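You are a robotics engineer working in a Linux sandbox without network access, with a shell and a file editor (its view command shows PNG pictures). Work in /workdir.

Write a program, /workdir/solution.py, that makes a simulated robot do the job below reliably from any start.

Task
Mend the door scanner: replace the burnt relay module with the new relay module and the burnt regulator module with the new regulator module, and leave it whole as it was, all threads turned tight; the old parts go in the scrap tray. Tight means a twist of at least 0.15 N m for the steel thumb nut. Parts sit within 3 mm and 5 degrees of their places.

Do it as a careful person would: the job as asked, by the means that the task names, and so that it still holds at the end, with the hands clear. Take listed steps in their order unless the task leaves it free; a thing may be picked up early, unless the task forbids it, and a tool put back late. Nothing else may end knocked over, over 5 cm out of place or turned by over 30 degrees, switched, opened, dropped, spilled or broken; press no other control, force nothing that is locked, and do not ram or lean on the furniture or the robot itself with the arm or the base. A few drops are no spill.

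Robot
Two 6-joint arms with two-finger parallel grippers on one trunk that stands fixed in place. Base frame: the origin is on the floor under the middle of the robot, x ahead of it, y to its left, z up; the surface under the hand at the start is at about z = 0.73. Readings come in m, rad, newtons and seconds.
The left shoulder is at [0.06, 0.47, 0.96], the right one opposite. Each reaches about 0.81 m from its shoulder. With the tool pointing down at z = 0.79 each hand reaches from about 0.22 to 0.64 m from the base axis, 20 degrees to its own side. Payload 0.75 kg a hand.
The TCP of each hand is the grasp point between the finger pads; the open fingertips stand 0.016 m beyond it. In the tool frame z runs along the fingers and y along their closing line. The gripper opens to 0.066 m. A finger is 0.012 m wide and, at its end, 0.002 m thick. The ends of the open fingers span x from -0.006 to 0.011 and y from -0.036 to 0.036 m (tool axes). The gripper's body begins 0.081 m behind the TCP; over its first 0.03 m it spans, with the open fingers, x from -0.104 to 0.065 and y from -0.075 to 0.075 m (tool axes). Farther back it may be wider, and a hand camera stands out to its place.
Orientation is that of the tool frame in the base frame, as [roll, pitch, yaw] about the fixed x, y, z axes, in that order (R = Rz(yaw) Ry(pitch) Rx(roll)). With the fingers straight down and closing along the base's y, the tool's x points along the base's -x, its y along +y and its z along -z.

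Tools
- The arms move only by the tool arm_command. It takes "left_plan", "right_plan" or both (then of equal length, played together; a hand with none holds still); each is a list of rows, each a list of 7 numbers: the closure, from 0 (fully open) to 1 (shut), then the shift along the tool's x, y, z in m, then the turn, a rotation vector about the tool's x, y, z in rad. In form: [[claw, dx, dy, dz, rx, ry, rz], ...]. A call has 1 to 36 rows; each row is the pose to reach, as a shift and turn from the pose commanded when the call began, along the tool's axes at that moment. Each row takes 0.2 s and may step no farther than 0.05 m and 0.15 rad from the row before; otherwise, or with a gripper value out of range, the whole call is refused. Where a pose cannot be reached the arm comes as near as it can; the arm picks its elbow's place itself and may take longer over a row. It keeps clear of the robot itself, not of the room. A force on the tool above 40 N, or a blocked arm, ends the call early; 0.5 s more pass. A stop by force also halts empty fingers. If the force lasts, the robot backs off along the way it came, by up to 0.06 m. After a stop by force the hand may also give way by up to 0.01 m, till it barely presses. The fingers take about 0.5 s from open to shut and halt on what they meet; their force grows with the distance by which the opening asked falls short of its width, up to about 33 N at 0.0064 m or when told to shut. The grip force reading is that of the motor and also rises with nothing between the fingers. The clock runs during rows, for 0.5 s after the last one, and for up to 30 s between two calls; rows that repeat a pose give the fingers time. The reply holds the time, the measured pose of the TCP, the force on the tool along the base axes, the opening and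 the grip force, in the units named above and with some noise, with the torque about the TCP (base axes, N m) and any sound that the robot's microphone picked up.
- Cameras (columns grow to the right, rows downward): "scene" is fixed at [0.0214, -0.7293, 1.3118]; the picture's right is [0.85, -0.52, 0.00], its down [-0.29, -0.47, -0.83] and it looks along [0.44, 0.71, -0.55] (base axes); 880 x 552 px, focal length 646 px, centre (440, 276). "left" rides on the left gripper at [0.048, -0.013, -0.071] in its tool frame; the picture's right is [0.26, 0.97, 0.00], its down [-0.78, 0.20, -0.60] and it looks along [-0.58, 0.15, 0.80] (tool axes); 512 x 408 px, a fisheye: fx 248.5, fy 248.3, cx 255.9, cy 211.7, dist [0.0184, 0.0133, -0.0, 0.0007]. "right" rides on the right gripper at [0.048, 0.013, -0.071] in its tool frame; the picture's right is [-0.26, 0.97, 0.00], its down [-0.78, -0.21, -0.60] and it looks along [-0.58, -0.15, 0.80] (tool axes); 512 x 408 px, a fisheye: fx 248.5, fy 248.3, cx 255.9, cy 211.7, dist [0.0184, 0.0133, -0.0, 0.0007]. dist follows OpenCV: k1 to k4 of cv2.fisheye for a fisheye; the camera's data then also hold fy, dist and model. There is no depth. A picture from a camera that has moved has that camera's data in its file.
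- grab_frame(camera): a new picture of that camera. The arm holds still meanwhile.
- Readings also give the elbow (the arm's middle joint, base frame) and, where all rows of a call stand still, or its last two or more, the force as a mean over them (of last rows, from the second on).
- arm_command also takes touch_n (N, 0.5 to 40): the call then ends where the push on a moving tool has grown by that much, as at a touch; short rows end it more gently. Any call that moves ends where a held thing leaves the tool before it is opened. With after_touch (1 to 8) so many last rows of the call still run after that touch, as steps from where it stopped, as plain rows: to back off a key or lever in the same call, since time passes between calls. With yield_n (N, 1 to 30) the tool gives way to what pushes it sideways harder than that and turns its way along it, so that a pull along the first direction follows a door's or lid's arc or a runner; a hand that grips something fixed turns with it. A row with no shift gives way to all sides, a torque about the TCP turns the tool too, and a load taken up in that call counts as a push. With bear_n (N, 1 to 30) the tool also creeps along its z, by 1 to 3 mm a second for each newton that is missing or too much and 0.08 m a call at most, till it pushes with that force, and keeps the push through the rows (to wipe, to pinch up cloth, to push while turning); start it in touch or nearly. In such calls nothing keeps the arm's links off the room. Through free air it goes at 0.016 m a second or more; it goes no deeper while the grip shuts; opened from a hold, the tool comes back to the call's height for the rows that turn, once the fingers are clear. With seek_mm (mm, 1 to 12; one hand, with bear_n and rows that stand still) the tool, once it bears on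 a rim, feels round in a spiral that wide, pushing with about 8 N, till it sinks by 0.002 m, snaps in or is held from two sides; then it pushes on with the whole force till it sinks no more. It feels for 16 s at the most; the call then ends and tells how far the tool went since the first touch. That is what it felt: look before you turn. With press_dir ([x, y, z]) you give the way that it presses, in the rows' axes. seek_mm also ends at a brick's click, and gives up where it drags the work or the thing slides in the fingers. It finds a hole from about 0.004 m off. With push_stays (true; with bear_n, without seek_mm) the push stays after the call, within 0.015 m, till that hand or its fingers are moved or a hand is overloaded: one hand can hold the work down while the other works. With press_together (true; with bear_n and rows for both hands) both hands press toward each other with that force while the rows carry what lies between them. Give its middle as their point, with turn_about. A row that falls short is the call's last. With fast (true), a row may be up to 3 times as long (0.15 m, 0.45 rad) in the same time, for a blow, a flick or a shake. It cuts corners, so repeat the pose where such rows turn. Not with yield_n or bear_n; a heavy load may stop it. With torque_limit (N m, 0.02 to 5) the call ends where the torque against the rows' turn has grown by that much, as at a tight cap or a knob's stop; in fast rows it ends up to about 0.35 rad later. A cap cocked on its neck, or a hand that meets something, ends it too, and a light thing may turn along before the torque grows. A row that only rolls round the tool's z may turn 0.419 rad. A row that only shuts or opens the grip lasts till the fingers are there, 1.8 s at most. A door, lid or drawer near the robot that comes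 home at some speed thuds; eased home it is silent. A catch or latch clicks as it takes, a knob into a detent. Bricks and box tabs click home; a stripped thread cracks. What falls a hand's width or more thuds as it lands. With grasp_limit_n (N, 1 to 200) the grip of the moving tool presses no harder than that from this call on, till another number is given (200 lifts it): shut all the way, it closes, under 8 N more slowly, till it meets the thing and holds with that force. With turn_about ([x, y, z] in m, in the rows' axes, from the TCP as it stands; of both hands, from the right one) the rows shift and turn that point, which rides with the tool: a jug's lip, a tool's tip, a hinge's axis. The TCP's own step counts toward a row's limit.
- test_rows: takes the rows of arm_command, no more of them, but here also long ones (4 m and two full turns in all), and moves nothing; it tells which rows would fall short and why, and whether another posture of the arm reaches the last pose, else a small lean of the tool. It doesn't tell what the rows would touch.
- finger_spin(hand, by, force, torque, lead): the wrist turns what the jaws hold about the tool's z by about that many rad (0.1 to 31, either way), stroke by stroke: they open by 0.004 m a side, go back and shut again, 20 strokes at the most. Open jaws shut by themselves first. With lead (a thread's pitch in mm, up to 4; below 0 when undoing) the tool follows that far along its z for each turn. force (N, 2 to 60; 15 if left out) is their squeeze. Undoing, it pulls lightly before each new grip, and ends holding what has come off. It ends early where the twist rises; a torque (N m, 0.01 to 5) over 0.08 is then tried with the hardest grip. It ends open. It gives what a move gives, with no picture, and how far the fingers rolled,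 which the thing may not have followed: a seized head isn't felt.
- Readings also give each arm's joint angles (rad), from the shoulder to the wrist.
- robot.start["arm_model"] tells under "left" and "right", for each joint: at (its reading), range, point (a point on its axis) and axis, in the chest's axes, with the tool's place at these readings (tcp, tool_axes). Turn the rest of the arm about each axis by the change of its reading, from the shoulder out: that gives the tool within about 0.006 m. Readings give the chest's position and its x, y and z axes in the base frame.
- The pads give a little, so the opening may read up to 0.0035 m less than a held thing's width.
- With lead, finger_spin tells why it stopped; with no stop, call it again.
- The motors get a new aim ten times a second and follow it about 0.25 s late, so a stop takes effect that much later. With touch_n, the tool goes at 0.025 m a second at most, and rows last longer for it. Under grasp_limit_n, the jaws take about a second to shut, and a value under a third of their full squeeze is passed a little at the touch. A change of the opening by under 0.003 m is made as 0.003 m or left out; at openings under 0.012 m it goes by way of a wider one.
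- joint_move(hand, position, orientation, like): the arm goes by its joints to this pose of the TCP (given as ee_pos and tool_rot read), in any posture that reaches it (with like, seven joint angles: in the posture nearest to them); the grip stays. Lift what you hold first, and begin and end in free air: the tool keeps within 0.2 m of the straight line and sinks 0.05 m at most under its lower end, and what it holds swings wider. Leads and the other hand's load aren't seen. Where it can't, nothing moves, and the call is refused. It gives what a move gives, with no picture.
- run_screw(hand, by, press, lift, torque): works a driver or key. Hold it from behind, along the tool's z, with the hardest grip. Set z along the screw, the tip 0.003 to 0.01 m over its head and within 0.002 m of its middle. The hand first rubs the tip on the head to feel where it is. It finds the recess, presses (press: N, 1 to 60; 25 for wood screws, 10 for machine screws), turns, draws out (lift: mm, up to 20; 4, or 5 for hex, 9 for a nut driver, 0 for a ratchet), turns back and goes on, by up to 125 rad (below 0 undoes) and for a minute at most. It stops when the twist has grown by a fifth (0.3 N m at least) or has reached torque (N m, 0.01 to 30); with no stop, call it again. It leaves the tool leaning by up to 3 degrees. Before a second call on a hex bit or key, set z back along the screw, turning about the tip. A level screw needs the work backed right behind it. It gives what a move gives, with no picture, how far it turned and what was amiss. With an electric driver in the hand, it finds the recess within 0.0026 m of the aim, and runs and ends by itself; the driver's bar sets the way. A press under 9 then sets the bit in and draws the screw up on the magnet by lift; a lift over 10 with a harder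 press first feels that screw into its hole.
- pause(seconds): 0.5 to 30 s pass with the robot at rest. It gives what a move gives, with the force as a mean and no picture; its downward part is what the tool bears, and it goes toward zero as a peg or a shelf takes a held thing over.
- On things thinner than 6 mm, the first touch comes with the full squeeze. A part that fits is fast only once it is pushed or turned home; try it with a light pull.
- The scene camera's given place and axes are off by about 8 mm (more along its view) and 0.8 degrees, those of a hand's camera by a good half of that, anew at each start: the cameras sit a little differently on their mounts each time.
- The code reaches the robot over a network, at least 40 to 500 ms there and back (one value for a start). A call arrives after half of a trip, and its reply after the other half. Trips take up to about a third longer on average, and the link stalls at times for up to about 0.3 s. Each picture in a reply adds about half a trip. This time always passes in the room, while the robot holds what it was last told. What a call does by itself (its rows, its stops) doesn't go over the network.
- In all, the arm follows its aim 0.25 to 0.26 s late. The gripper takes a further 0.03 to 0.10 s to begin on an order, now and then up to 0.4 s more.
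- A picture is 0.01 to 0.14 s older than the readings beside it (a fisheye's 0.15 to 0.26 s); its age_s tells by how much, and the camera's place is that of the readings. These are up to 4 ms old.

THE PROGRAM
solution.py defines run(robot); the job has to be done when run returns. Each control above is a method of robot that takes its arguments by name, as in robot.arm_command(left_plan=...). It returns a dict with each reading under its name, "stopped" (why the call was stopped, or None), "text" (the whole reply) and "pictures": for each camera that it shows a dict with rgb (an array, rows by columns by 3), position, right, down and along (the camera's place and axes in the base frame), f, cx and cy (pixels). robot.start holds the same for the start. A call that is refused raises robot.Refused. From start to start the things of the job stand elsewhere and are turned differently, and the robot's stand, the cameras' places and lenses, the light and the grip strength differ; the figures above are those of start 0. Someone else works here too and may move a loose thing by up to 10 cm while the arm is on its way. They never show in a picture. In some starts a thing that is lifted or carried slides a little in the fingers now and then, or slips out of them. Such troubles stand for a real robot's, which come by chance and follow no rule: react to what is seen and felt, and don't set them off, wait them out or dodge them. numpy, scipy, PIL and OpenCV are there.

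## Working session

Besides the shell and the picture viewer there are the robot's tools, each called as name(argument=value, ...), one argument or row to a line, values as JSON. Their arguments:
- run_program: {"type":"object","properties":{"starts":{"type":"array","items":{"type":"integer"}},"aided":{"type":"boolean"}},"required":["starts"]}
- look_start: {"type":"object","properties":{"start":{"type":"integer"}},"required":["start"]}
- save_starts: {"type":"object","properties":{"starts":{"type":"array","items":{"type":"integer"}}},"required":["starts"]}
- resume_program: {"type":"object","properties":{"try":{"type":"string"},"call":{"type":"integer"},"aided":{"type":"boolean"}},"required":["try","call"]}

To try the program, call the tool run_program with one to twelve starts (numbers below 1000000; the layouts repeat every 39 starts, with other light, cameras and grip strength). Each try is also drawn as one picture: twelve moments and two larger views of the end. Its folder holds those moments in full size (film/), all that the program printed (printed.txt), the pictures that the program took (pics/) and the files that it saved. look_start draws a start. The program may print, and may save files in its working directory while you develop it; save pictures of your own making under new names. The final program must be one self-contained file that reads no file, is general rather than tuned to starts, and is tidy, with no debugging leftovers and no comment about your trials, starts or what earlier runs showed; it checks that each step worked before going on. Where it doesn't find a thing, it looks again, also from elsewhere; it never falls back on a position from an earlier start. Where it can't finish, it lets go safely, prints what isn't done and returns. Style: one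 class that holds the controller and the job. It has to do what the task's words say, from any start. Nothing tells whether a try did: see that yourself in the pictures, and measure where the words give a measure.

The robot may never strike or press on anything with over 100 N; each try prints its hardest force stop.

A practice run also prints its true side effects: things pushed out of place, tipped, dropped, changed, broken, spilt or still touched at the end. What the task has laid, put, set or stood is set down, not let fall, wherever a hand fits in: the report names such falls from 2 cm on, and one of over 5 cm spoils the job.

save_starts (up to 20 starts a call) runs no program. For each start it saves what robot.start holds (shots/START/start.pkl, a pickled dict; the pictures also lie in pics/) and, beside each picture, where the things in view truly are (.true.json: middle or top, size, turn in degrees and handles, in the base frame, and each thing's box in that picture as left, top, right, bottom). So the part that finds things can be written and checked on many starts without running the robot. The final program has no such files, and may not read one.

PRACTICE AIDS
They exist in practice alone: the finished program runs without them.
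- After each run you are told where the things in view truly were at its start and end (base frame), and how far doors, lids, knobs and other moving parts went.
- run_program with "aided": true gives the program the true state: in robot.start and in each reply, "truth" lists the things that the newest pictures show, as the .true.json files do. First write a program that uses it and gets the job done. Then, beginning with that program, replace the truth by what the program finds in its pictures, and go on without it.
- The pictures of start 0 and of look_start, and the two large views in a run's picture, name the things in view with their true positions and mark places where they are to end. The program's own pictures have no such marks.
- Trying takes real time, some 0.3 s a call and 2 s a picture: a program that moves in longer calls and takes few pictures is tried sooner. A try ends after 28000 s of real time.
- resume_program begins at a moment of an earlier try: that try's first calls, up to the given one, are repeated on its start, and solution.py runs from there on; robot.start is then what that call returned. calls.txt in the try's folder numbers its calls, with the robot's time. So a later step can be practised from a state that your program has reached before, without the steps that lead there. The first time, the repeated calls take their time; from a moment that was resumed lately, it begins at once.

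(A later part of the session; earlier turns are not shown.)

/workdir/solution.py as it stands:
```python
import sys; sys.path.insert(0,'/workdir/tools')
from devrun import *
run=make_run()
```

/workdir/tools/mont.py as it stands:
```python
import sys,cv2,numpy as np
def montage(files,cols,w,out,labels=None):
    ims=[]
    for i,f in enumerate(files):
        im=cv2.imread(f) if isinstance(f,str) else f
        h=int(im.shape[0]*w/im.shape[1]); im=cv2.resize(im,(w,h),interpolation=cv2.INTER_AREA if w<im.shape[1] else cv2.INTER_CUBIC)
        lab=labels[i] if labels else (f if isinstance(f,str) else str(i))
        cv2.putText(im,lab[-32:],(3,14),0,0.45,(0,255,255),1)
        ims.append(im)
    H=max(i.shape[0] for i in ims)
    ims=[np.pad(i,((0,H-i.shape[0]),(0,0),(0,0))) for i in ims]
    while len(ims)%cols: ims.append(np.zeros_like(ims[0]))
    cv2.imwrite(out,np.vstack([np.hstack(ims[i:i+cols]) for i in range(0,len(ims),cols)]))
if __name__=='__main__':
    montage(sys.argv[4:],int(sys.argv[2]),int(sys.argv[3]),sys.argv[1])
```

```bash
cd /workdir && sed -n 320,620p src/4_job.py; cat dev.sh build.sh; ls tools
```

```text
        """Bring a held thing just over a pose on the scanner."""
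        for approach, height in ((self.travel, 0.02), (self.go, 0.008)):
            approach(hand, self.pose(self.scanner) @ raised(mouth, height) @ inverse(thing.local))
            self.review(hand, thing, 0.001)

    def hover(self, hand, thing, goal):
        """Hold a thing where a turn of the shoulder alone would lower it to a goal."""
        slant = forward(hand.arm, hand.angles)[1][:3, 1]
        self.settle(hand, moved(goal, 0.002 * slant / slant[2]) @ inverse(thing.local), near=0.0005, point=thing.local[:3, 3])

    def slip_on(self, hand, thing, seat):
        """Feel a held thing onto the studs, lifting it between tries."""
        mouth = raised(seat, thing.mouth)
        ends = np.array([(0, -1, 0), (0, 1, 0)]) * 0.8 * thing.solids[0, 5]
        self.line_up(hand, thing, mouth)
        for aside in spiral(12, 0.0007):
            goal = moved(self.pose(self.scanner) @ mouth, aside)
            self.hover(hand, thing, goal)
            for depth in (0.0045, 0.008):
                self.sink(hand, self.pose(thing)[2, 3] - goal[2, 3] + depth)
                sunk = mouth[2, 3] - apply(self.review(hand, thing), ends)[:, 2]
                if sunk.min() > 0.002:
                    return
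                if sunk.mean() < 0.001:
                    break
        raise RuntimeError(f"the {thing.name} doesn't go on")

    def wiggle_in(self, hand, thing):
        """Rub a held module lightly over its sockets till it sinks into them."""
        mouth = raised(thing.seat, thing.mouth)
        self.line_up(hand, thing, mouth)
        for shift in spiral(6, 0.001):
            goal = moved(self.pose(self.scanner) @ mouth, shift)
            self.hover(hand, thing, goal)
            self.sink(hand, 0.005)
            for aside in spiral(10, 0.0012):
                self.go(hand, moved(goal, aside - 0.003 * UP) @ inverse(thing.local), free=False, lift=-6)
                if self.pose(thing)[2, 3] < goal[2, 3] - 0.003:
                    break
            if self.review(hand, thing, 0.001)[2, 3] < mouth[2, 3] - 0.002:
                return
        raise RuntimeError(f"the {thing.name} doesn't go in")

    # The steps of the job

    def carry_scanner(self, place):
        if np.linalg.norm(difference(place, self.pose(self.scanner)) * [1, 1, 1, 0, 0, 0.1]) > 0.006:
            plan = self.plan(self.scanner, [(0, place)], self.hands, grasps_of(self.scanner.pinches, LEAN))
            if plan is None:
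                raise RuntimeError("the scanner is out of reach")
            self.move(self.scanner, plan)

    def bring_scanner(self):
        if self.home is None:
            self.home = self.pose(self.scanner)
        self.carry_scanner(self.work_place)

    def return_scanner(self):
        self.carry_scanner(self.home)

    def on_nut(self, hand, nut, roll, rise=0.0):
        return self.upright(hand, apply(self.pose(nut), NUT_GRASP[:3, 3] + rise * UP), roll)

    def grip_nut(self, hand, nut, roll, squeeze):
        """Take a new hold of a nut on its stud, with the wrist at this roll."""
        if hand.opening == 0:
            self.grip(hand, 0.036)
        self.go(hand, self.on_nut(hand, nut, roll))
        self.confirm(self.look(hand), nut)
        self.settle(hand, self.on_nut(hand, nut, roll), near=0.0008)
        self.grip(hand, 0, squeeze)
        if not -0.004 < hand.width - nut.pinches[0].width < 0.001:
            self.lose(nut)
            raise RuntimeError(f"the fingers missed the {nut.name}")

    def turn_nut(self, hand, nut, roll, **options):
        """Roll the wrist to this angle with the nut, following its thread."""
        start = hand.angles[5]
        reply = self.go(hand, self.on_nut(hand, nut, roll, (start - roll) * PITCH / (2 * np.pi)), free=False, **options)
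        height = nut.local[2, 3] + (start - hand.angles[5]) * PITCH / (2 * np.pi)
        nut.local = raised(nut.seat, np.clip(height - nut.seat[2, 3], 0, THREAD))
        return reply

    def come_to_nut(self, hand, nut, roll):
        self.make_way_for(hand)
        hand.opening = 0.04
        self.travel(hand, self.on_nut(hand, nut, roll, 0.03))
        self.confirm(self.look(hand), nut)
        self.settle(hand, self.on_nut(hand, nut, roll, 0.014), near=0.0015)

    def take_off_nut(self, nut):
        if nut.parent is None:
            return
        hand, places = self.hand_for(nut), self.free_places(nut)
        if not places:
            raise RuntimeError(f"no room on the board for the {nut.name}")
        place = self.upright(hand, min(places, key=first_of)[1][:3, 3], 0) @ frame(axes=DOWN)
        self.come_to_nut(hand, nut, ROLL)
        self.grip_nut(hand, nut, ROLL, FIRM)
        self.turn_nut(hand, nut, ROLL - 0.8, sweep=0.06)
        self.turn_nut(hand, nut, -ROLL)
        while nut.local[2, 3] < nut.seat[2, 3] + THREAD - 0.1 * PITCH:
            self.grip_nut(hand, nut, ROLL, LIGHT)
            self.turn_nut(hand, nut, -ROLL)
        self.grip_nut(hand, nut, ROLL, FIRM)
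        self.turn_nut(hand, nut, 0)
        on_stud, gripped = nut.local, self.pose(hand)
        self.take(hand, nut, NUT_GRASP, place)
        self.go(hand, raised(gripped, 0.02), pace=0.004, free=False)
        if not self.scanner_is_down(hand):
            self.go(hand, gripped, pace=0.004, free=False)
            self.attach(nut, self.scanner, raised(on_stud, -PITCH))
            raise RuntimeError(f"the {nut.name} is still on its thread")
        self.set_down(hand, nut, place)

    def take_off(self, thing):
        while thing.parent is not None:
            self.put_aside(thing)

    def leaning(self, hand, point):
        """A grasp across the scanner that leans to the hand's own side and so leaves room for the other hand."""
        return frame(point, turn(hand.side * np.pi / 2 * UP) @ turn((0, LEAN, 0)) @ DOWN)

    def hold_down(self, hand, y):
        """Press the back plate on the board with the fingertips, on both sides of its circuit board."""
        touch = self.leaning(hand, (0, y, 0.0083))
        self.make_way_for(hand)
        hand.opening = 0.057
        self.travel(hand, raised(self.pose(self.scanner) @ touch, 0.04))
        self.confirm(self.look(hand), self.scanner)
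        self.settle(hand, raised(self.pose(self.scanner) @ touch, 0.004), near=0.001)
        for force in (0, 8, 16):
            self.go(hand, raised(self.pose(self.scanner) @ touch, -0.002), pace=0.003, free=False, lift=-force)

    def pull(self, hand, thing, goal):
        """Draw a module out of its sockets while the other hand holds the scanner down."""
        holder, top = self.other_hand(hand), thing.pinches[0]
        self.hold_down(holder, thing.seat[1, 3] + 0.058 * holder.side)
        grasp = self.leaning(hand, top.pose[:3, 3] - 0.0027 * UP)
        self.pick(thing, SimpleNamespace(hand=hand, grasp=grasp, width=top.width, opening=top.width + 0.02))
        gripped = self.pose(hand)
        self.sounds = ""
        for force in range(0, 16, 2):
            self.go(hand, raised(gripped, 0.004), free=False, lift=force)
            if "pop" in self.sounds or self.pose(hand)[2, 3] > gripped[2, 3] + 0.006:
                break
        self.take(hand, thing, grasp, goal)
        self.go(hand, raised(gripped, 0.025), pace=0.008, free=False)
        if not self.scanner_is_down(hand):
            self.go(hand, gripped, pace=0.005, free=False)
            self.attach(thing, self.scanner, thing.seat)
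            raise RuntimeError(f"the {thing.name} doesn't come out")

    def scrap(self, thing, offset):
        hand = self.hand_near(self.pose(self.tray)[:3, 3])
        if thing.parent is not self.tray:
            self.check_on(hand, self.tray)
        places = [self.pose(self.tray) @ standing((0, offset), yaw, 0.004) for yaw in np.arange(4) * np.pi / 2]
        if thing.parent is self.scanner:
            self.pull(hand, thing, places[0])
            self.set_down(hand, thing, places[0])
            self.make_way_for(hand)
        elif thing.parent is None:
            self.move(thing, self.plan_or_shift(thing, places, self.hands, grasps_of(thing.pinches, np.pi)))
        if thing.parent is not self.tray:
            raise RuntimeError(f"the {thing.name} isn't in the tray")

    def fetch_for_seat(self, thing, hands, grasps, yaws=(0,)):
        """Take up a part with a hand that can seat it, after a look at the scanner, which the part may then hide."""
        seat = self.pose(self.scanner) @ thing.seat
        plan = self.plan_or_shift(thing, [moved(seat, np.zeros(3), yaw * UP) for yaw in yaws], hands, grasps)
        self.check_on(plan.hand, self.scanner)
        self.fetch(thing, plan)
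        return plan.hand

    def plug_in(self, thing):
        hand = self.fetch_for_seat(thing, self.hands, grasps_of(thing.pinches[:1], LEAN))
        self.sounds = ""
        self.wiggle_in(hand, thing)
        goal = self.pose(self.scanner) @ thing.seat @ inverse(thing.local)
        for force in range(8, 30, 4):
            snapped = "snap" in self.sounds
            self.go(hand, raised(goal, -0.001), free=False, lift=-force)
            if snapped:
                break
        self.go(hand, goal, free=False)
        if "snap" not in self.sounds:
            raise RuntimeError(f"the {thing.name} didn't snap in")
        self.release(hand, thing, self.scanner, thing.seat)

    def put_on(self, thing):
        hand = self.fetch_for_seat(thing, self.hands, grasps_of(thing.pinches[:1], LEAN))
        self.slip_on(hand, thing, thing.seat)
        self.go(hand, raised(self.pose(self.scanner) @ thing.seat, -0.001) @ inverse(thing.local), pace=0.005, free=False)
        if self.review(hand, thing)[2, 3] > thing.seat[2, 3] + 0.003:
            raise RuntimeError(f"the {thing.name} sticks on the studs")
        self.release(hand, thing, self.scanner, thing.seat)

    def start_nut(self, hand, nut):
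        """Bring a nut from the board, feel it onto its stud and give it its first turn."""
        self.attach(nut, None, standing(self.pose(nut)[:3, 3], 0, self.pose(nut)[2, 3]), 0.001 * (FLAT + np.eye(6)[2]))
        self.fetch_for_seat(nut, [hand], grasps_of(nut.pinches, 0), yaws=(0, 2, 4))
        stud = (self.pose(self.scanner) @ nut.seat)[:3, 3]
        self.slip_on(hand, nut, inverse(self.pose(self.scanner)) @ frame(stud, (self.upright(hand, stud, -ROLL) @ nut.local)[:3, :3]))
        self.attach(nut, self.scanner, raised(nut.seat, THREAD))
        self.go(hand, self.on_nut(hand, nut, -ROLL, -0.001), free=False)
        self.turn_nut(hand, nut, ROLL, lift=-2)

    def screw_on(self, nut):
        hand = self.hand_for(nut)
        if nut.parent is None:
            self.start_nut(hand, nut)
        else:
            self.come_to_nut(hand, nut, -ROLL)
        while nut.local[2, 3] > nut.seat[2, 3] + 1.1 * PITCH:
            self.grip_nut(hand, nut, -ROLL, LIGHT)
            self.turn_nut(hand, nut, ROLL)
        self.tighten(hand, nut)
        self.grip(hand, 0.04)
        self.go(hand, raised(self.pose(hand), 0.03))

    def tighten(self, hand, nut):
        """Turn a nut slowly till it bears, and on in small steps till the twist is well over tight, friction apart."""
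        for _ in range(4):
            self.grip_nut(hand, nut, -ROLL, FIRM)
            if self.turn_nut(hand, nut, ROLL, sweep=0.12, torque_limit=0.12)["stopped"]:
                break
        self.grip_nut(hand, nut, -1, FIRM)
        self.turn_nut(hand, nut, hand.angles[5], lift=-3)
        twists = []
        for _ in range(24):
            self.send(hand, [hand.command @ frame(axes=turn(0.025 * UP))] * 2)
            twists.append(hand.torque[2])
            if sum(twists[-3:]) / 3 > 2 * TIGHT or sum(twists[-8:]) / 8 > 1.5 * TIGHT:
                return
        raise RuntimeError(f"the {nut.name} doesn't get tight")

    def steps(self):
        things = self.things
        nuts = [things["left nut"], things["right nut"]]
        yield "find the scanner and the tray", self.survey
        yield "bring the scanner within reach", self.bring_scanner
        for hand in self.hands:
            yield f"calibrate the {hand.name} arm", self.calibrate, hand
        for nut in nuts:
            yield f"take off the {nut.name}", self.take_off_nut, nut
        for name in STACK:
            yield f"take off the {name}", self.take_off, things[name]
        for name, offset in (("relay", 0.033), ("regulator", -0.033)):
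            yield f"put the burnt {name} in the tray", self.scrap, things[f"burnt {name}"], offset
            yield f"plug in the new {name}", self.plug_in, things[f"new {name}"]
        for name in reversed(STACK):
            yield f"put the {name} back", self.put_on, things[name]
        for nut in nuts:
            yield f"screw the {nut.name} tight", self.screw_on, nut
        yield "put the scanner back in its place", self.return_scanner

    def free_hands(self):
        """Set down what the hands hold and take them out of the way."""
        for hand in sorted((each for each in self.hands if not each.resting), key=lambda each: each.opening):
            thing, refuge, hand.refuge = self.held(hand), hand.refuge, None
            if thing and hand.width > EMPTY and refuge is not None:
                self.set_down(hand, thing, refuge)
            elif thing:
                self.lose(thing)
            self.grip(hand, hand.opening or hand.width + 0.018)
            self.go(hand, backed(self.pose(hand), 0.02), pace=0.01)
        for hand in self.hands:
            self.rest(hand)
            self.reset_command(hand)

    def attempt(self, step, *arguments):
        """Do a step, with all things in order first; after trouble, free the hands and begin it again."""
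        for self.setbacks in range(8):
            try:
                if self.setbacks:
                    self.free_hands()
                if self.work_place is not None and step != self.free_hands:
                    self.patrol()
                    self.tidy()
                step(*arguments)
                return True
            except (RuntimeError, self.robot.Refused) as trouble:
                print(f"Trouble: {trouble}")
        return False

    def mend(self):
        steps = list(self.steps())
        while steps and self.attempt(*steps[0][1:]):
            steps.pop(0)
        self.attempt(self.free_hands)
        print("Not done: " + "; ".join(step[0] for step in steps) if steps else "The scanner is mended.")


def run(robot):
    Mender(robot).mend()
#!/bin/sh
# usage: dev.sh "args for make_run"
cd /workdir; ./build.sh
cat > solution.py <<X
import sys; sys.path.insert(0,'/workdir/tools')
from devrun import *
run=make_run($1)
X
#!/bin/sh
cd /workdir; cat src/1_geo.py src/2_arm.py src/3_ctl.py src/4_job.py > tools/mend.py
if [ "$1" = final ]; then cp tools/mend.py solution.py; fi
__pycache__
ana_insp.py
bench.py
carry.py
col.py
ctl.py
dbg.py
dev.py
devrun.py
dims.py
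ed.py
evalshare.py
ex.py
exp1.py
exp2.py
fingerba.py
geo.py
insp.py
jl.py
kin.py
lagan.py
mend.py
mkset.py
mkset2.py
mont.py
parts.py
plan28.py
plandbg.py
plantest.py
refine.py
reinsp.py
rep.py
rp.py
set1.pkl
set2.pkl
slides.py
stats.py
stiff.py
summ.py
t1.py
t2.py
t3.py
t4.py
tfind.py
tfind2.py
torq.py
tq.py
tr.py
truths.py
vis.py
who.py
```

```bash
cd /workdir && cat tools/devrun.py; cat tools/rp.py; cat tools/tr.py; ls runs | tail -30; du -sh runs
```

```text
"""dev wrapper: logs everything, allows resume"""
import numpy as np, pickle, time, traceback, copy, sys
import mend
from mend import *
np.set_printoptions(precision=1,suppress=True,linewidth=200)
class Rec:
    def __init__(s,robot,n0=0):
        s._r=robot; s.start=robot.start; s.Refused=robot.Refused; s.n=n0; s.log={n0:('start',{},s._strip(robot.start))}; s.t=robot.start.get('time_s',0); s.truth=robot.start.get('truth'); s.last=robot.start
    def _strip(s,r):
        d=dict(r); d['pictures']={c:{k:v for k,v in p.items() if k!='rgb'} for c,p in r.get('pictures',{}).items()}; d.pop('text',None); return d
    def __getattr__(s,name):
        f=getattr(s._r,name)
        if name=='test_rows':
            def t(**k):
                r=f(**k); s.n+=1; s.log[s.n]=(name,k,s._strip(r))
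                if 'short' in r['text']: print(f'   #{s.n} TEST',r['text'][:110])
                return r
            return t
        def g(**k):
            r=f(**k); s.n+=1; s.log[s.n]=(name,k,s._strip(r)); s.t=r.get('time_s',s.t)
            if name=='grab_frame' and r.get('truth') is not None: s.truth=r['truth']
            if r.get('heard'): print(f'   #{s.n} HEARD',r['heard'])
            if r.get('stopped'): print(f'   #{s.n} STOPPED',r['stopped'])
            return r
        return g
TRUE={'scanner':'scanner back plate','cover':'scanner cover','new relay':'new relay module','new regulator':'new regulator module','burnt relay':'burnt relay module','burnt regulator':'burnt regulator module','left nut':'steel thumb nut','right nut':'steel thumb nut','scrap tray':'scrap tray','clamp':'clamp','coil board':'coil'}
def P(T): return f"({T[0,3]*1e3:.1f},{T[1,3]*1e3:.1f},{(T[2,3]-BOARD_TOP)*1e3:.1f}|{np.degrees(yaw_of(T)):.1f},t{np.degrees(tilt_of(T)):.0f})"
RES=[]
def _res(*a,f=mend.resemblance):
    r=f(*a); RES.append(r); del RES[:-4]; return r
mend.resemblance=_res
class Dev(Mender):
    depth=0
    def say(s,*a): print(f"#{s.robot.n} "+'  '*s.depth+' '.join(str(x) for x in a))
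    def state(s): return pickle.dumps({k:v for k,v in s.__dict__.items() if k not in('robot','snaps','steps_log','depth','last_share','shares')})
    def look(s,hand):
        s.snaps[s.robot.n+1]=s.state()
        return super().look(hand)
    def tr(s,thing):
        if not s.robot.truth: return ''
        c=apply(s.pose(thing),np.mean(bounds([(thing.solids,np.eye(4))]),0))
        ts=[t for t in s.robot.truth if TRUE[thing.name] in t['name'] and 'centre' in t]
        if not ts: return 'T-'
        t=min(ts,key=lambda t:np.linalg.norm(np.array(t['centre'])-c))
        dy=(np.degrees(yaw_of(s.pose(thing)))-t['yaw']-90+180)%360-180
        return f"err{(c-np.array(t['centre']))*1e3} dyaw {dy:.1f} tilt {t['tilt']}"
    def learn(s,view,item,model,least,guess=None):
        before=s.pose(item); rel=inverse(view.pose)@before
        f=mend.fit; got=[]
        def spy(*a): r=f(*a); got.append(r); return r
        mend.fit=spy
        try: ok=super().learn(view,item,model,least,guess)
        finally: mend.fit=f
        m,sh,_=got[0]; d=difference(m@before,before)
        if s.trials is not None and not hasattr(item,'arm'): s.trials.append(f"{sh or 0:.2f}")
        elif not(ok and hasattr(item,'arm')): s.say(f"see {view.hand.name[0]} {item.name}: {'ok' if ok else 'NO'} {sh if sh is None else round(sh,2)} d{d[:3]*1e3}{np.degrees(d[3:])} {P(s.pose(item))}", s.tr(item) if not hasattr(item,'arm') else '')
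        return ok
    def match(s,view,thing,pose,spread):
        r=super().match(view,thing,pose,spread)
        if not s.quiet: s.say(f"match {thing.name} {r[0]:.2f} {P(r[1])}",s.tr(thing))
        return r
    quiet=False
    def guesses(s,view,thing,*a):
        s.quiet=True; t=time.process_time()
        try: r=super().guesses(view,thing,*a)
        finally: s.quiet=False
        s.say(f"guesses {thing.name} {time.process_time()-t:.1f}s",*[f"{a:.2f}{P(b)}" for a,b in r[:4]]); return r
    def inspect(s,thing,pose):
        s.say('inspect',thing.name,P(pose)); s.depth+=1; s.trials=[]
        try: r=super().inspect(thing,pose)
        finally: s.depth-=1; s.trials=None
        s.say('inspected',thing.name,r,P(s.pose(thing)),getattr(thing.parent,'name',None),s.tr(thing)); return r
    trials=None
    def misfit(s,thing,pose):
        r=super().misfit(thing,pose)
        if s.trials and not s.quiet:
            s.say('trial',*s.trials[-2:],*[f"r{x:.2f}" for x in RES[-2:]],f"misfit {r*1e3:.1f}",P(pose))
        return r
    def plan(s,thing,goals,hands,grasps):
        t=time.process_time(); r=super().plan(thing,goals,hands,grasps)
        s.say(f"plan {thing.name} {len(goals)} goals {time.process_time()-t:.1f}s",r and f"{r.hand.name} w{r.width*1e3:.0f} o{r.opening*1e3:.0f} grasp{r.grasp[:3,3]*1e3} at{P(s.pose(thing)@r.grasp)} goal{P(r.goal)} hand{P(r.goal@r.grasp)}"); return r
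    def settle(s,hand,goal,near=0.0007,point=np.zeros(3)):
        n=s.robot.n; super().settle(hand,goal,near,point); d=difference(goal@frame(point),s.pose(hand)@frame(point))
        s.say(f"settle {hand.name[0]} {s.robot.n-n} calls miss{d[:3]*1e3}{np.degrees(d[3:])}")
    def grip(s,hand,opening,*a,**k):
        super().grip(hand,opening,*a,**k); s.say(f"grip {hand.name[0]} {opening*1e3:.0f} {a} -> {hand.width*1e3:.1f}")
    def attempt(s,step,*a):
        s.steps_log.append((s.robot.n,step.__name__,s.state()))
        s.say(f"===== STEP {len(s.steps_log)-1} {step.__name__} {[getattr(x,'name',x) for x in a]} t={s.robot.t:.0f}")
        return super().attempt(step,*a)
def traced(name):
    def f(s,*a,**k):
        s.say(name,*[round(x,3) if isinstance(x,float) else np.round(x*1e3) if isinstance(x,np.ndarray) and x.ndim==1 else P(x) if isinstance(x,np.ndarray) and x.shape==(4,4) else getattr(x,'name','' if isinstance(x,SimpleNamespace) else x) for x in a],k or '')
        s.depth+=1
        try: return getattr(Mender,name)(s,*a,**k)
        finally: s.depth-=1
    return f
for n in 'pick set_down slip_on wiggle_in hold_down pull tighten free_hands put_aside look_over release lose'.split():
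    if hasattr(Mender,n): setattr(Dev,n,traced(n))
def make_run(resume=None,step=0,stop=None,cls=Dev,snap=None):
    def run(robot):
        t0=time.process_time(); out=sys.stdout; sys.stdout=open('trace.txt','w')
        if resume:
            log=pickle.load(open(f'/workdir/runs/{resume}/steps.pkl','rb')); n0,_,st=log[step]
            if snap: n0,st=snap-1,pickle.load(open(f'/workdir/runs/{resume}/snaps.pkl','rb'))[snap]
            M=cls.__new__(cls); M.__dict__.update(pickle.loads(st)); M.robot=Rec(robot,n0); M.steps_log=log[:step]; M.__dict__.setdefault('random',np.random.default_rng(0))
            for t in M.things.values(): t.__dict__.update(PARTS[t.name])
        else:
            M=cls.__new__(cls); M.steps_log=[]; M.snaps={}; M.__init__(Rec(robot))
        M.snaps={}; M.troubles=[]
        def pr(*a): print(*a); M.troubles.append(f'#{M.robot.n} '+' '.join(map(str,a))[:150])
        mend.print=pr
        allsteps=list(Mender.steps(M)); M.steps=lambda: allsteps[step:stop]
        st=M.state; M.state=lambda: pickle.dumps({k:v for k,v in M.__dict__.items() if k not in('robot','snaps','steps_log','depth','steps','state','troubles')})
        try: M.mend()
        except Exception: M.troubles.append(traceback.format_exc()[-700:])
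        sys.stdout.flush(); sys.stdout=out; print('SUMMARY',*M.troubles,sep='\n'); print('END calls',M.robot.n,'time',M.robot.t,'cpu',time.process_time()-t0)
        pickle.dump(M.robot.log,open('log.pkl','wb')); pickle.dump(M.snaps,open('snaps.pkl','wb')); pickle.dump(M.steps_log,open('steps.pkl','wb'))
    return run

class Dropper(Dev):
    """opens the fingers in mid-travel: DROPS = {thing name: [(which carry, share of the way)]}"""
    DROPS={}
    def take(s,hand,thing,grasp,goal):
        super().take(hand,thing,grasp,goal)
        s.carries=getattr(s,'carries',{}); s.carries[thing.name]=s.carries.get(thing.name,0)+1
        if not hasattr(s,'drops'):
            s.drops=s.choose()
            s.say('DROPS',s.drops)
        s.armed=s.drops.pop((thing.name,s.carries[thing.name]),None)
    def choose(s): return dict(s.DROPS)
    def send(s,hand,commands,**o):
        far=np.linalg.norm((commands[-1]-hand.command)[:2,3])
        if getattr(s,'armed',None) is not None and s.held(hand) and far>0.03:
            k=int(s.armed*(len(commands)-2)); s.armed=None
            rows=s.rows_for(hand,commands[:k+2]); key=hand.name+'_plan'
            for r in rows[key][k:]: r[0]=max(0,1-(hand.width+0.012)/OPEN)
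            s.say('INJECT drop',s.held(hand).name,'at',P(s.pose(s.held(hand))),'row',k,'of',len(commands))
            s.read(s.robot.arm_command(**rows,**o)); hand.command=commands[k+1]; hand.resting=False
            name=s.held(hand).name; s.armed=None
            s.read(s.robot.arm_command(**s.rows_for(hand,[hand.command]*3)))
            if hand.width<EMPTY: raise RuntimeError(f"the {name} was DROPPED")
            s.say('caught again'); commands=commands[k+1:]
        return super().send(hand,commands,**o)
class RandomDropper(Dropper):
    def choose(s):
        rng=np.random.default_rng(int(abs(s.hands[0].skew).sum()*1e9)%2**31)
        c=[(n,k) for n in('cover','coil board','clamp','left nut','right nut') for k in(1,2)]+[(n,1) for n in('burnt relay','burnt regulator','new relay','new regulator')]
        return {c[i]:round(rng.random(),2) for i in rng.permutation(len(c))[:3]}
"""offline replay of a picture of a run"""
import sys,glob,pickle,os,re
sys.path.insert(0,'/workdir/tools')
import numpy as np, cv2
from devrun import *
import mend
from mont import montage
class Run:
    def __init__(s,name):
        s.dir=(glob.glob(f"/workdir/runs/{name}") or glob.glob(f"/workdir/runs/{name}*"))[0]
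        s.log=pickle.load(open(s.dir+'/log.pkl','rb')); s.snaps=pickle.load(open(s.dir+'/snaps.pkl','rb'))
        fs=sorted([f for f in glob.glob(s.dir+'/pics/*.png') if 'scene' not in f],key=lambda f:int(os.path.basename(f).split('_')[0]))
        ns=[n for n in sorted(s.log) if s.log[n][0]=='grab_frame' and s.log[n][1]['camera']!='scene']
        s.files=dict(zip(ns,fs[len(fs)-len(ns):]))
    def rgb(s,n): return cv2.imread(s.files[n])[:,:,::-1].copy()
    def at(s,n,cls=Dev):
        M=cls.__new__(cls); M.__dict__.update(pickle.loads(s.snaps[n])); M.snaps={}
        for t in M.things.values(): t.__dict__.update(PARTS[t.name])
        _,k,r=s.log[n]; M.robot=SimpleNamespace(n=n,truth=r.get('truth'))
        hand=[h for h in M.hands if h.name==k['camera']][0]
        pic=dict(r['pictures'][hand.name],rgb=s.rgb(n))
        return M,M.view_of(hand,pic)
def draw(view,bodies,others=[],S=3,crop=True,im=None,pad=20):
    if im is None: im=cv2.resize(view.rgb[:,:,::-1].astype(np.uint8),None,fx=S,fy=S,interpolation=cv2.INTER_CUBIC)
    e=edges_seen(view,bodies,others,0.012)
    if len(e.points)==0: return im
    px=pixels_of(view,e.points); off,cl=measure(view,e,px,2)
    for p,o,c in zip(px,off,cl):
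        cv2.circle(im,tuple(np.round(((p+0.5)*S-0.5)*16).astype(int)),16,(0,255,0) if (c>0.4 and abs(o)<1) else (0,0,255),-1,cv2.LINE_AA,4)
    if crop:
        a=np.maximum(px.min(0)-pad,0)*S; b=(px.max(0)+pad)*S
        im=im[int(a[1]):int(b[1]),int(a[0]):int(b[0])]
    return im
def fitbox(im,w,h):
    s=min(w/im.shape[1],h/im.shape[0]); im=cv2.resize(im,None,fx=s,fy=s,interpolation=cv2.INTER_AREA if s<1 else cv2.INTER_CUBIC)
    o=np.zeros((h,w,3),np.uint8); o[:im.shape[0],:im.shape[1]]=im[:h,:w]; return o
def sheet(ims,cols,w,h,labels=None,out='/workdir/view/m1.png'): montage([fitbox(i,w,h) for i in ims],cols,w,out,labels)
if __name__=='__main__':
    # rp.py run cols n n n:thing ...
    R=Run(sys.argv[1]); cols=int(sys.argv[2]); ims=[]
    for a in sys.argv[3:]:
        n,*t=a.split(':'); n=int(n); n=min(R.files,key=lambda m:abs(m-n))
        if t:
            M,v=R.at(n); th=[x for k,x in M.things.items() if t[0] in k][0]
            if len(t)>1: M.loosen(th,0.001*FLAT); M.see(v,th)
            ims.append(draw(v,M.bodies(th),M.others(th)))
        else: ims.append(R.rgb(n)[:,:,::-1])
    w=min(768,1536//cols); sheet(ims,cols,w,int(w*0.8),sys.argv[3:])
import sys,re,glob
a,b=int(sys.argv[2]),int(sys.argv[3]); n=0
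skip=sys.argv[4:] 
for l in open(glob.glob(f'/workdir/runs/{sys.argv[1]}*')[0]+'/trace.txt'):
    m=re.match(r'\s*#(\d+)',l)
    if m: n=int(m[1])
    if a<=n<=b and not any(k in l for k in skip): print(re.sub(r'  +',' ',l.rstrip())[:190])
038_start54
038_start55
038_start56
038_start57
038_start58
039_start100
039_start101
039_start102
039_start103
040_start42
041_start42
042_start42
043_start42
044_start55
044_start56
044_start57
044_start58
045_start56
046_start59
046_start60
046_start61
046_start62
046_start63
046_start64
046_start65
046_start66
046_start67
046_start68
046_start69
046_start70
7.0G	runs
```

```bash
cd /workdir && ./py tools/tr.py 046_start66 0 60 | cut -c1-220 | head -100
```

```text
#0 ===== STEP 0 survey [] t=0
#4 look_over left [380. 160.] 0.17 0
#6 guesses scanner 1.5s 0.78(471.7,30.9,-1.1|-1.5,t2) 0.19(647.4,-127.0,7.7|47.7,t2) 0.15(716.9,-34.5,3.5|90.6,t1)
#6 see l scanner: ok 0.85 d[ 0.5 -0.7 -1.1][ 0.7 -1.7 -0. ] (466.2,30.1,0.0|-0.6,t0) err[-1.8 -4.9 0.5] dyaw -0.6 tilt 0
#6 guesses scrap tray 0.7s 0.46(205.0,-99.8,15.8|-1.4,t2) 0.17(202.0,21.5,3.9|-0.5,t1) 0.07(490.7,31.1,2.7|-0.2,t0)
#6 see l scrap tray: ok 0.45 d[ 3. 1.5 -0.1][ 0. -0. 0.7] (197.6,-117.4,0.0|-0.8,t0) err[-181.4 147.6 0. ] dyaw -0.8 tilt 0
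#6 look_over left [465. 29. 741.] 0.15 0
#8 guesses scanner 1.7s 0.83(464.2,30.5,0.6|-0.6,t0) 0.18(648.9,-107.5,-3.1|46.4,t3) 0.10(676.9,1.1,1.0|79.3,t2)
#8 see l scanner: ok 0.91 d[-1. 0.9 0.6][ 0.2 -0. 0.1] (464.5,30.2,0.0|-0.4,t0) err[-3.5 -4.8 0.5] dyaw -0.4 tilt 0
#8 look_over left [464. 30. 741.] 0.13 1.5
#10 see l scanner: ok 0.97 d[-0.5 0.6 -2.7][ 0.1 0.1 -0.2] (463.9,31.0,0.0|-0.5,t0) err[-4.1 -4. 0.5] dyaw -0.5 tilt 0
#10 look_over left [464. 31. 741.] 0.13 -1.5
#13 see l scanner: ok 0.9 d[ 0.1 -0.3 1. ][-0. -0. 0.1] (464.1,30.6,0.0|-0.6,t0) err[-3.9 -4.4 0.5] dyaw -0.6 tilt 0
#13 look_over right [464. 31. 741.] 0.15 0
#18 guesses scanner 1.8s 0.75(461.7,46.4,3.4|-2.3,t5) 0.17(663.0,190.5,5.2|-36.2,t4) 0.05(303.5,46.5,1.2|0.1,t0)
#18 see r scanner: ok 0.89 d[-2.4 15.7 3.5][ 4. 2.6 -1.7] (466.7,29.4,0.0|-0.8,t0) err[-1.3 -5.6 0.5] dyaw -0.8 tilt 0
#18 look_over right [467. 29. 741.] 0.13 1.5
#20 see r scanner: ok 0.88 d[-1.3 0.5 -0.4][ 0.2 0.3 -0. ] (466.6,29.4,0.0|-0.6,t0) err[-1.4 -5.6 0.5] dyaw -0.6 tilt 0
#20 look_over right [467. 29. 741.] 0.13 -1.5
#23 see r scanner: ok 0.92 d[-0.2 0.6 0.3][ 0.2 -0.1 0. ] (466.6,29.4,0.0|-0.7,t0) err[-1.4 -5.6 0.5] dyaw -0.7 tilt 0
#23 ===== STEP 1 bring_scanner [] t=40
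#23 look_over left [380. 160.] 0.17 0
#27 guesses new relay 7.3s 0.92(445.9,220.6,1.5|117.7,t0) 0.84(447.9,219.5,-0.6|-62.6,t15) 0.47(444.7,220.0,22.2|70.2,t179) 0.47(444.0,219.9,22.5|158.0,t179)
#27 inspect new relay (445.9,220.6,1.5|117.7,t0)
#27 look_over left [446. 221. 754.] 0.074 -0.926
#29 look_over left [446. 221. 754.] 0.074 1.474
#31 guesses new relay 6.9s 0.87(473.1,256.4,2.2|119.0,t1) 0.67(473.0,256.5,2.3|-60.9,t1) 0.66(464.7,251.7,9.3|119.8,t23) 0.54(465.9,249.0,11.2|-53.9,t23)
#31 trial 0.91 0.03 r0.82 r-0.16 misfit 2.3 (473.0,256.4,2.3|119.0,t1)
#31 trial 0.76 0.05 r0.59 r-0.12 misfit 2.4 (472.9,256.4,2.5|-60.9,t1)
#31 trial 0.62 0.08 r0.76 r-0.12 misfit 2.5 (467.8,254.2,2.0|120.4,t12)
#31 trial 0.52 0.02 r0.73 r-0.13 misfit 5.9 (467.2,250.5,9.8|-57.9,t16)
#31 guesses new relay 7.0s 0.88(483.8,271.0,2.8|119.8,t0) 0.74(484.8,269.3,2.4|-60.8,t15) 0.68(482.1,269.8,2.4|118.9,t11) 0.65(485.2,268.1,2.5|-61.4,t30)
#31 trial 0.93 0.04 r-0.11 r0.82 misfit 2.7 (484.6,271.3,2.9|119.7,t1)
#31 trial 0.70 0.03 r-0.10 r0.79 misfit 0.8 (485.6,269.5,2.6|-60.9,t15)
#31 trial 0.92 0.03 r-0.11 r0.82 misfit 2.7 (483.9,271.0,2.8|119.7,t0)
#31 trial 0.48 0.02 r-0.11 r0.71 misfit 1.9 (486.1,268.6,1.0|-61.0,t28)
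#31 inspected new relay False (0.0,28.0,-731.0|0.0,t0) None err[-486. -248. -731.1] dyaw -120.0 tilt 0
#31 guesses new regulator 10.8s 0.80(369.3,352.1,2.3|-153.1,t1) 0.50(368.0,352.2,1.8|31.3,t5) 0.40(378.7,326.0,26.3|-25.0,t177) 0.38(372.3,341.5,25.4|-85.2,t177)
#31 inspect new regulator (369.3,352.1,2.3|-153.1,t1)
#31 look_over left [369. 352. 755.] 0.073 -1.66
#34 look_over left [369. 352. 755.] 0.073 0.74
#36 guesses new regulator 6.6s 0.80(367.7,351.9,2.8|-153.7,t0) 0.65(370.2,346.8,6.4|-154.6,t21) 0.54(372.3,351.5,7.1|25.7,t32) 0.54(367.6,352.4,1.7|26.0,t7)
#36 trial 0.89 0.97 r0.72 r0.85 misfit 2.4 (367.6,352.1,2.4|-153.6,t0)
#36 trial 0.65 0.72 r0.71 r0.76 misfit 1.8 (369.4,349.1,2.5|-154.3,t13)
#36 trial 0.50 0.46 r0.61 r0.59 misfit 1.0 (371.8,352.2,4.9|27.2,t29)
#36 trial 0.60 0.75 r0.49 r0.56 misfit 0.4 (367.9,352.0,2.8|26.1,t8)
#36 guesses new regulator 6.8s 0.91(367.4,352.8,2.7|-153.6,t0) 0.74(368.7,349.8,-1.1|-153.4,t19) 0.69(368.4,350.5,-1.6|26.6,t12) 0.59(368.5,349.9,5.3|26.4,t34)
#36 trial 0.97 0.90 r0.72 r0.84 misfit 2.4 (367.4,352.4,2.4|-153.7,t0)
#36 trial 0.82 0.51 r0.67 r0.69 misfit 7.9 (368.8,349.3,-2.2|-153.4,t18)
#36 trial 0.87 0.52 r0.49 r0.52 misfit 5.6 (368.4,350.2,-1.6|26.5,t12)
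#36 trial 0.76 0.30 r0.28 r0.41 misfit 5.8 (368.3,349.6,4.4|26.2,t33)
#36 inspected new regulator True (367.4,352.4,2.4|-153.7,t0) None err[-0.6 -3.6 2.4] dyaw -0.7 tilt 0
#36 look_over right [ 380. -160.] 0.17 0
#39 guesses new relay 7.7s 0.39(335.9,-221.9,23.5|101.8,t178) 0.37(335.9,-221.9,23.7|-88.8,t178) 0.36(404.8,-208.4,-2.5|-92.4,t2) 0.36(335.2,-218.3,0.5|-0.8,t2)
#39 look_over left [360. 340.] 0.17 0
#42 guesses new relay 6.4s 0.90(485.6,271.0,0.5|119.9,t0) 0.76(485.6,273.9,-2.1|-60.4,t1) 0.40(473.1,288.3,19.0|124.2,t87) 0.34(506.5,282.3,13.0|-137.4,t92)
#42 inspect new relay (485.6,271.0,0.5|119.9,t0)
#42 look_over left [486. 271. 753.] 0.073 -2.118
#45 look_over left [486. 271. 753.] 0.073 0.282
#47 guesses new relay 7.5s 0.75(485.0,271.2,2.3|119.7,t0) 0.75(485.1,271.3,2.1|119.6,t1) 0.54(490.7,261.7,8.3|119.0,t41) 0.53(485.3,270.9,2.1|-60.7,t9)
#47 trial 0.82 0.94 r0.67 r0.87 misfit 2.2 (485.1,271.2,2.3|119.7,t0)
#47 trial 0.82 0.94 r0.67 r0.87 misfit 2.2 (485.2,271.3,2.3|119.7,t0)
#47 trial 0.51 0.43 r0.56 r0.68 misfit 3.4 (490.5,262.3,7.3|119.2,t40)
#47 trial 0.49 0.95 r0.58 r0.81 misfit 1.1 (485.6,270.6,2.3|-60.5,t9)
#47 guesses new relay 7.1s 0.91(485.2,271.4,2.4|119.7,t0) 0.82(485.9,269.2,1.0|-60.7,t15) 0.82(484.4,271.4,3.9|118.1,t6) 0.81(486.8,268.6,2.8|-60.3,t24)
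#47 trial 0.94 0.82 r0.67 r0.87 misfit 2.2 (485.2,271.3,2.3|119.7,t0)
#47 trial 0.88 0.53 r0.57 r0.83 misfit 0.1 (486.1,269.6,1.9|-60.4,t15)
#47 trial 0.94 0.82 r0.67 r0.87 misfit 2.2 (485.0,271.3,2.3|119.7,t0)
#47 trial 0.80 0.43 r0.56 r0.84 misfit 0.9 (486.8,268.9,4.0|-60.3,t24)
#47 inspected new relay True (485.1,271.2,2.3|119.7,t0) None err[-0.9 -4.8 2.2] dyaw -0.3 tilt 0
#50 plan scanner 1 goals 0.6s left w58 o66 grasp[-0. -1.2 38.1] at(466.4,28.5,38.1|-90.6,t166) goal(375.0,0.0,0.0|0.0,t0) hand(375.0,-1.2,38.1|-90.0,t166)
#50 pick scanner
#53 see l scanner: ok 0.97 d[ 0.5 -0.1 0.9][-0.1 -0.2 -0.1] (466.4,29.8,0.0|-0.6,t0) err[-1.6 -5.2 0.5] dyaw -0.6 tilt 0
#55 see l scanner: ok 0.95 d[-0.2 0.3 0.7][ 0. -0.1 0.2] (466.3,30.2,0.0|-0.4,t0) err[-1.7 -4.8 0.5] dyaw -0.4 tilt 0
#57 settle l 2 calls miss[-0.1 0. 0.7][ 0.1 0. -0.2]
#58 settle l 1 calls miss[-0.4 -0.1 -0.1][ 0.1 0. -0.2]
#59 grip l 0 () -> 57.1
#59 set_down left scanner (375.0,0.0,0.0|0.0,t0)
```

```bash
cd /workdir && ./py tools/rp.py 046_start66 2 6 8 && grep -h "guesses scrap\|guesses scanner" runs/04[46]*/trace.txt runs/038*/trace.txt | awk '{print $3,$4,$5,$6}' | sed 's/(.*//' | sed 's/[0-9.]*s //' | sort | awk '{printf "%s;", $0}'; df -h /workdir | tail -1
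```

```text
scanner 0.17;scanner 0.18;scanner 0.19;scanner 0.19;scanner 0.19;scanner 0.20;scanner 0.20;scanner 0.20;scanner 0.22;scanner 0.29;scanner 0.59;scanner 0.70;scanner 0.72;scanner 0.72;scanner 0.72;scanner 0.73;scanner 0.74;scanner 0.74;scanner 0.74;scanner 0.74;scanner 0.74;scanner 0.74;scanner 0.74;scanner 0.75;scanner 0.75;scanner 0.75;scanner 0.75;scanner 0.75;scanner 0.75;scanner 0.75;scanner 0.75;scanner 0.76;scanner 0.76;scanner 0.76;scanner 0.76;scanner 0.76;scanner 0.76;scanner 0.76;scanner 0.77;scanner 0.77;scanner 0.77;scanner 0.77;scanner 0.77;scanner 0.77;scanner 0.77;scanner 0.77;scanner 0.77;scanner 0.78;scanner 0.78;scanner 0.78;scanner 0.78;scanner 0.78;scanner 0.78;scanner 0.78;scanner 0.78;scanner 0.78;scanner 0.78;scanner 0.78;scanner 0.78;scanner 0.78;scanner 0.78;scanner 0.79;scanner 0.79;scanner 0.79;scanner 0.79;scanner 0.79;scanner 0.79;scanner 0.79;scanner 0.79;scanner 0.79;scanner 0.79;scanner 0.79;scanner 0.79;scanner 0.79;scanner 0.79;scanner 0.80;scanner 0.80;scanner 0.80;scanner 0.80;scanner 0.80;scanner 0.80;scanner 0.80;scanner 0.80;scanner 0.80;scanner 0.80;scanner 0.80;scanner 0.80;scanner 0.81;scanner 0.81;scanner 0.81;scanner 0.81;scanner 0.81;scanner 0.81;scanner 0.81;scanner 0.81;scanner 0.81;scanner 0.81;scanner 0.81;scanner 0.81;scanner 0.82;scanner 0.82;scanner 0.82;scanner 0.82;scanner 0.82;scanner 0.82;scanner 0.82;scanner 0.82;scanner 0.82;scanner 0.82;scanner 0.83;scanner 0.83;scanner 0.83;scanner 0.83;scanner 0.83;scanner 0.84;scanner 0.84;scanner 0.84;scanner 0.84;scanner 0.84;scanner 0.84;scanner 0.84;scanner 0.84;scanner 0.84;scanner 0.85;scanner 0.85;scanner 0.85;scanner 0.85;scanner 0.86;scanner 0.86;scanner 0.86;scrap tray 0.08;scrap tray 0.08;scrap tray 0.08;scrap tray 0.09;scrap tray 0.10;scrap tray 0.10;scrap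 tray 0.11;scrap tray 0.18;scrap tray 0.18;scrap tray 0.19;scrap tray 0.19;scrap tray 0.20;scrap tray 0.21;scrap tray 0.22;scrap tray 0.22;scrap tray 0.23;scrap tray 0.23;scrap tray 0.24;scrap tray 0.25;scrap tray 0.25;scrap tray 0.29;scrap tray 0.30;scrap tray 0.32;scrap tray 0.36;scrap tray 0.38;scrap tray 0.38;scrap tray 0.46;scrap tray 0.47;scrap tray 0.71;scrap tray 0.72;scrap tray 0.74;scrap tray 0.76;scrap tray 0.77;scrap tray 0.79;scrap tray 0.79;scrap tray 0.79;scrap tray 0.80;scrap tray 0.80;scrap tray 0.80;scrap tray 0.80;scrap tray 0.81;scrap tray 0.81;scrap tray 0.81;scrap tray 0.81;scrap tray 0.81;scrap tray 0.82;scrap tray 0.82;scrap tray 0.82;scrap tray 0.83;scrap tray 0.83;scrap tray 0.83;scrap tray 0.84;/dev/vda        252G  8.7G   73G  11% /
```

View /workdir/view/m1.png

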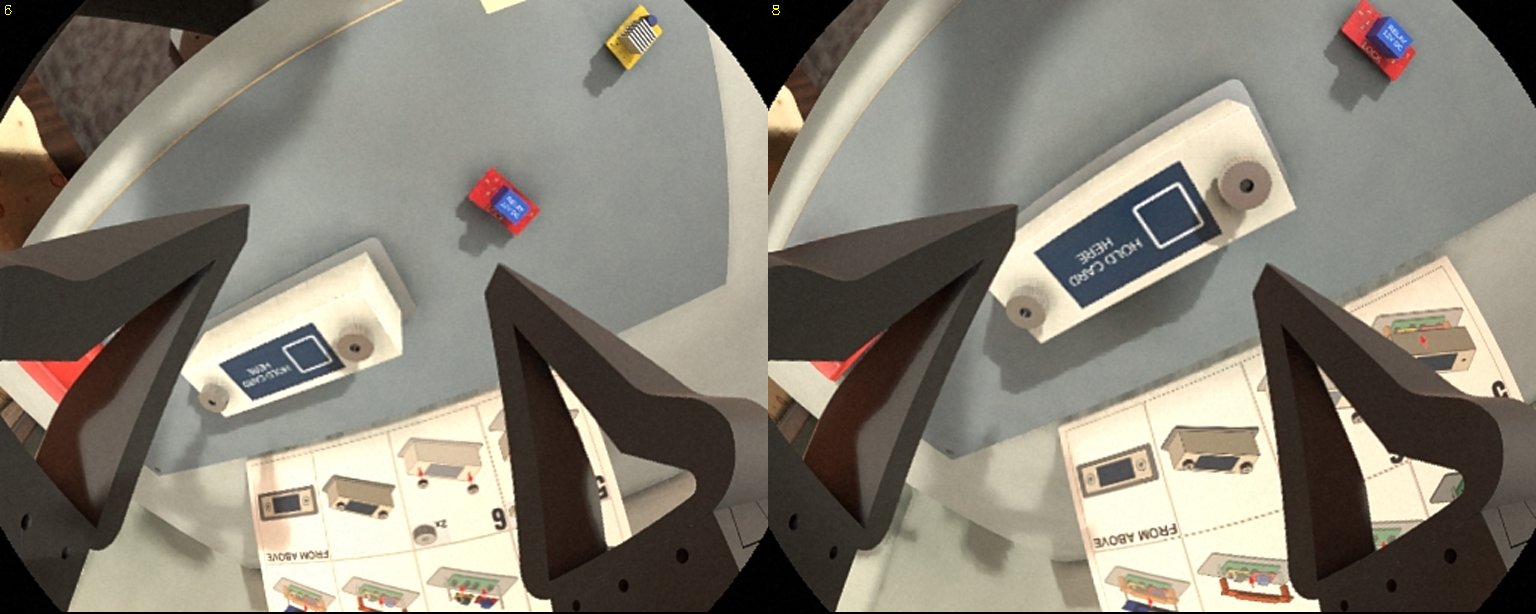

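```bash
cd /workdir && cat tools/ed.py && grep -l "lose scanner" runs/*/trace.txt; grep -h -A12 "lose scanner" runs/0[34]*/trace.txt | grep "guesses scanner" | cut -c1-150
```

```text
def sub(path, old, new):
    path='/workdir/src/'+{'g':'1_geo.py','a':'2_arm.py','c':'3_ctl.py','j':'4_job.py'}[path]
    s=open(path).read(); assert s.count(old)==1,(path,old,s.count(old)); open(path,'w').write(s.replace(old,new))
```

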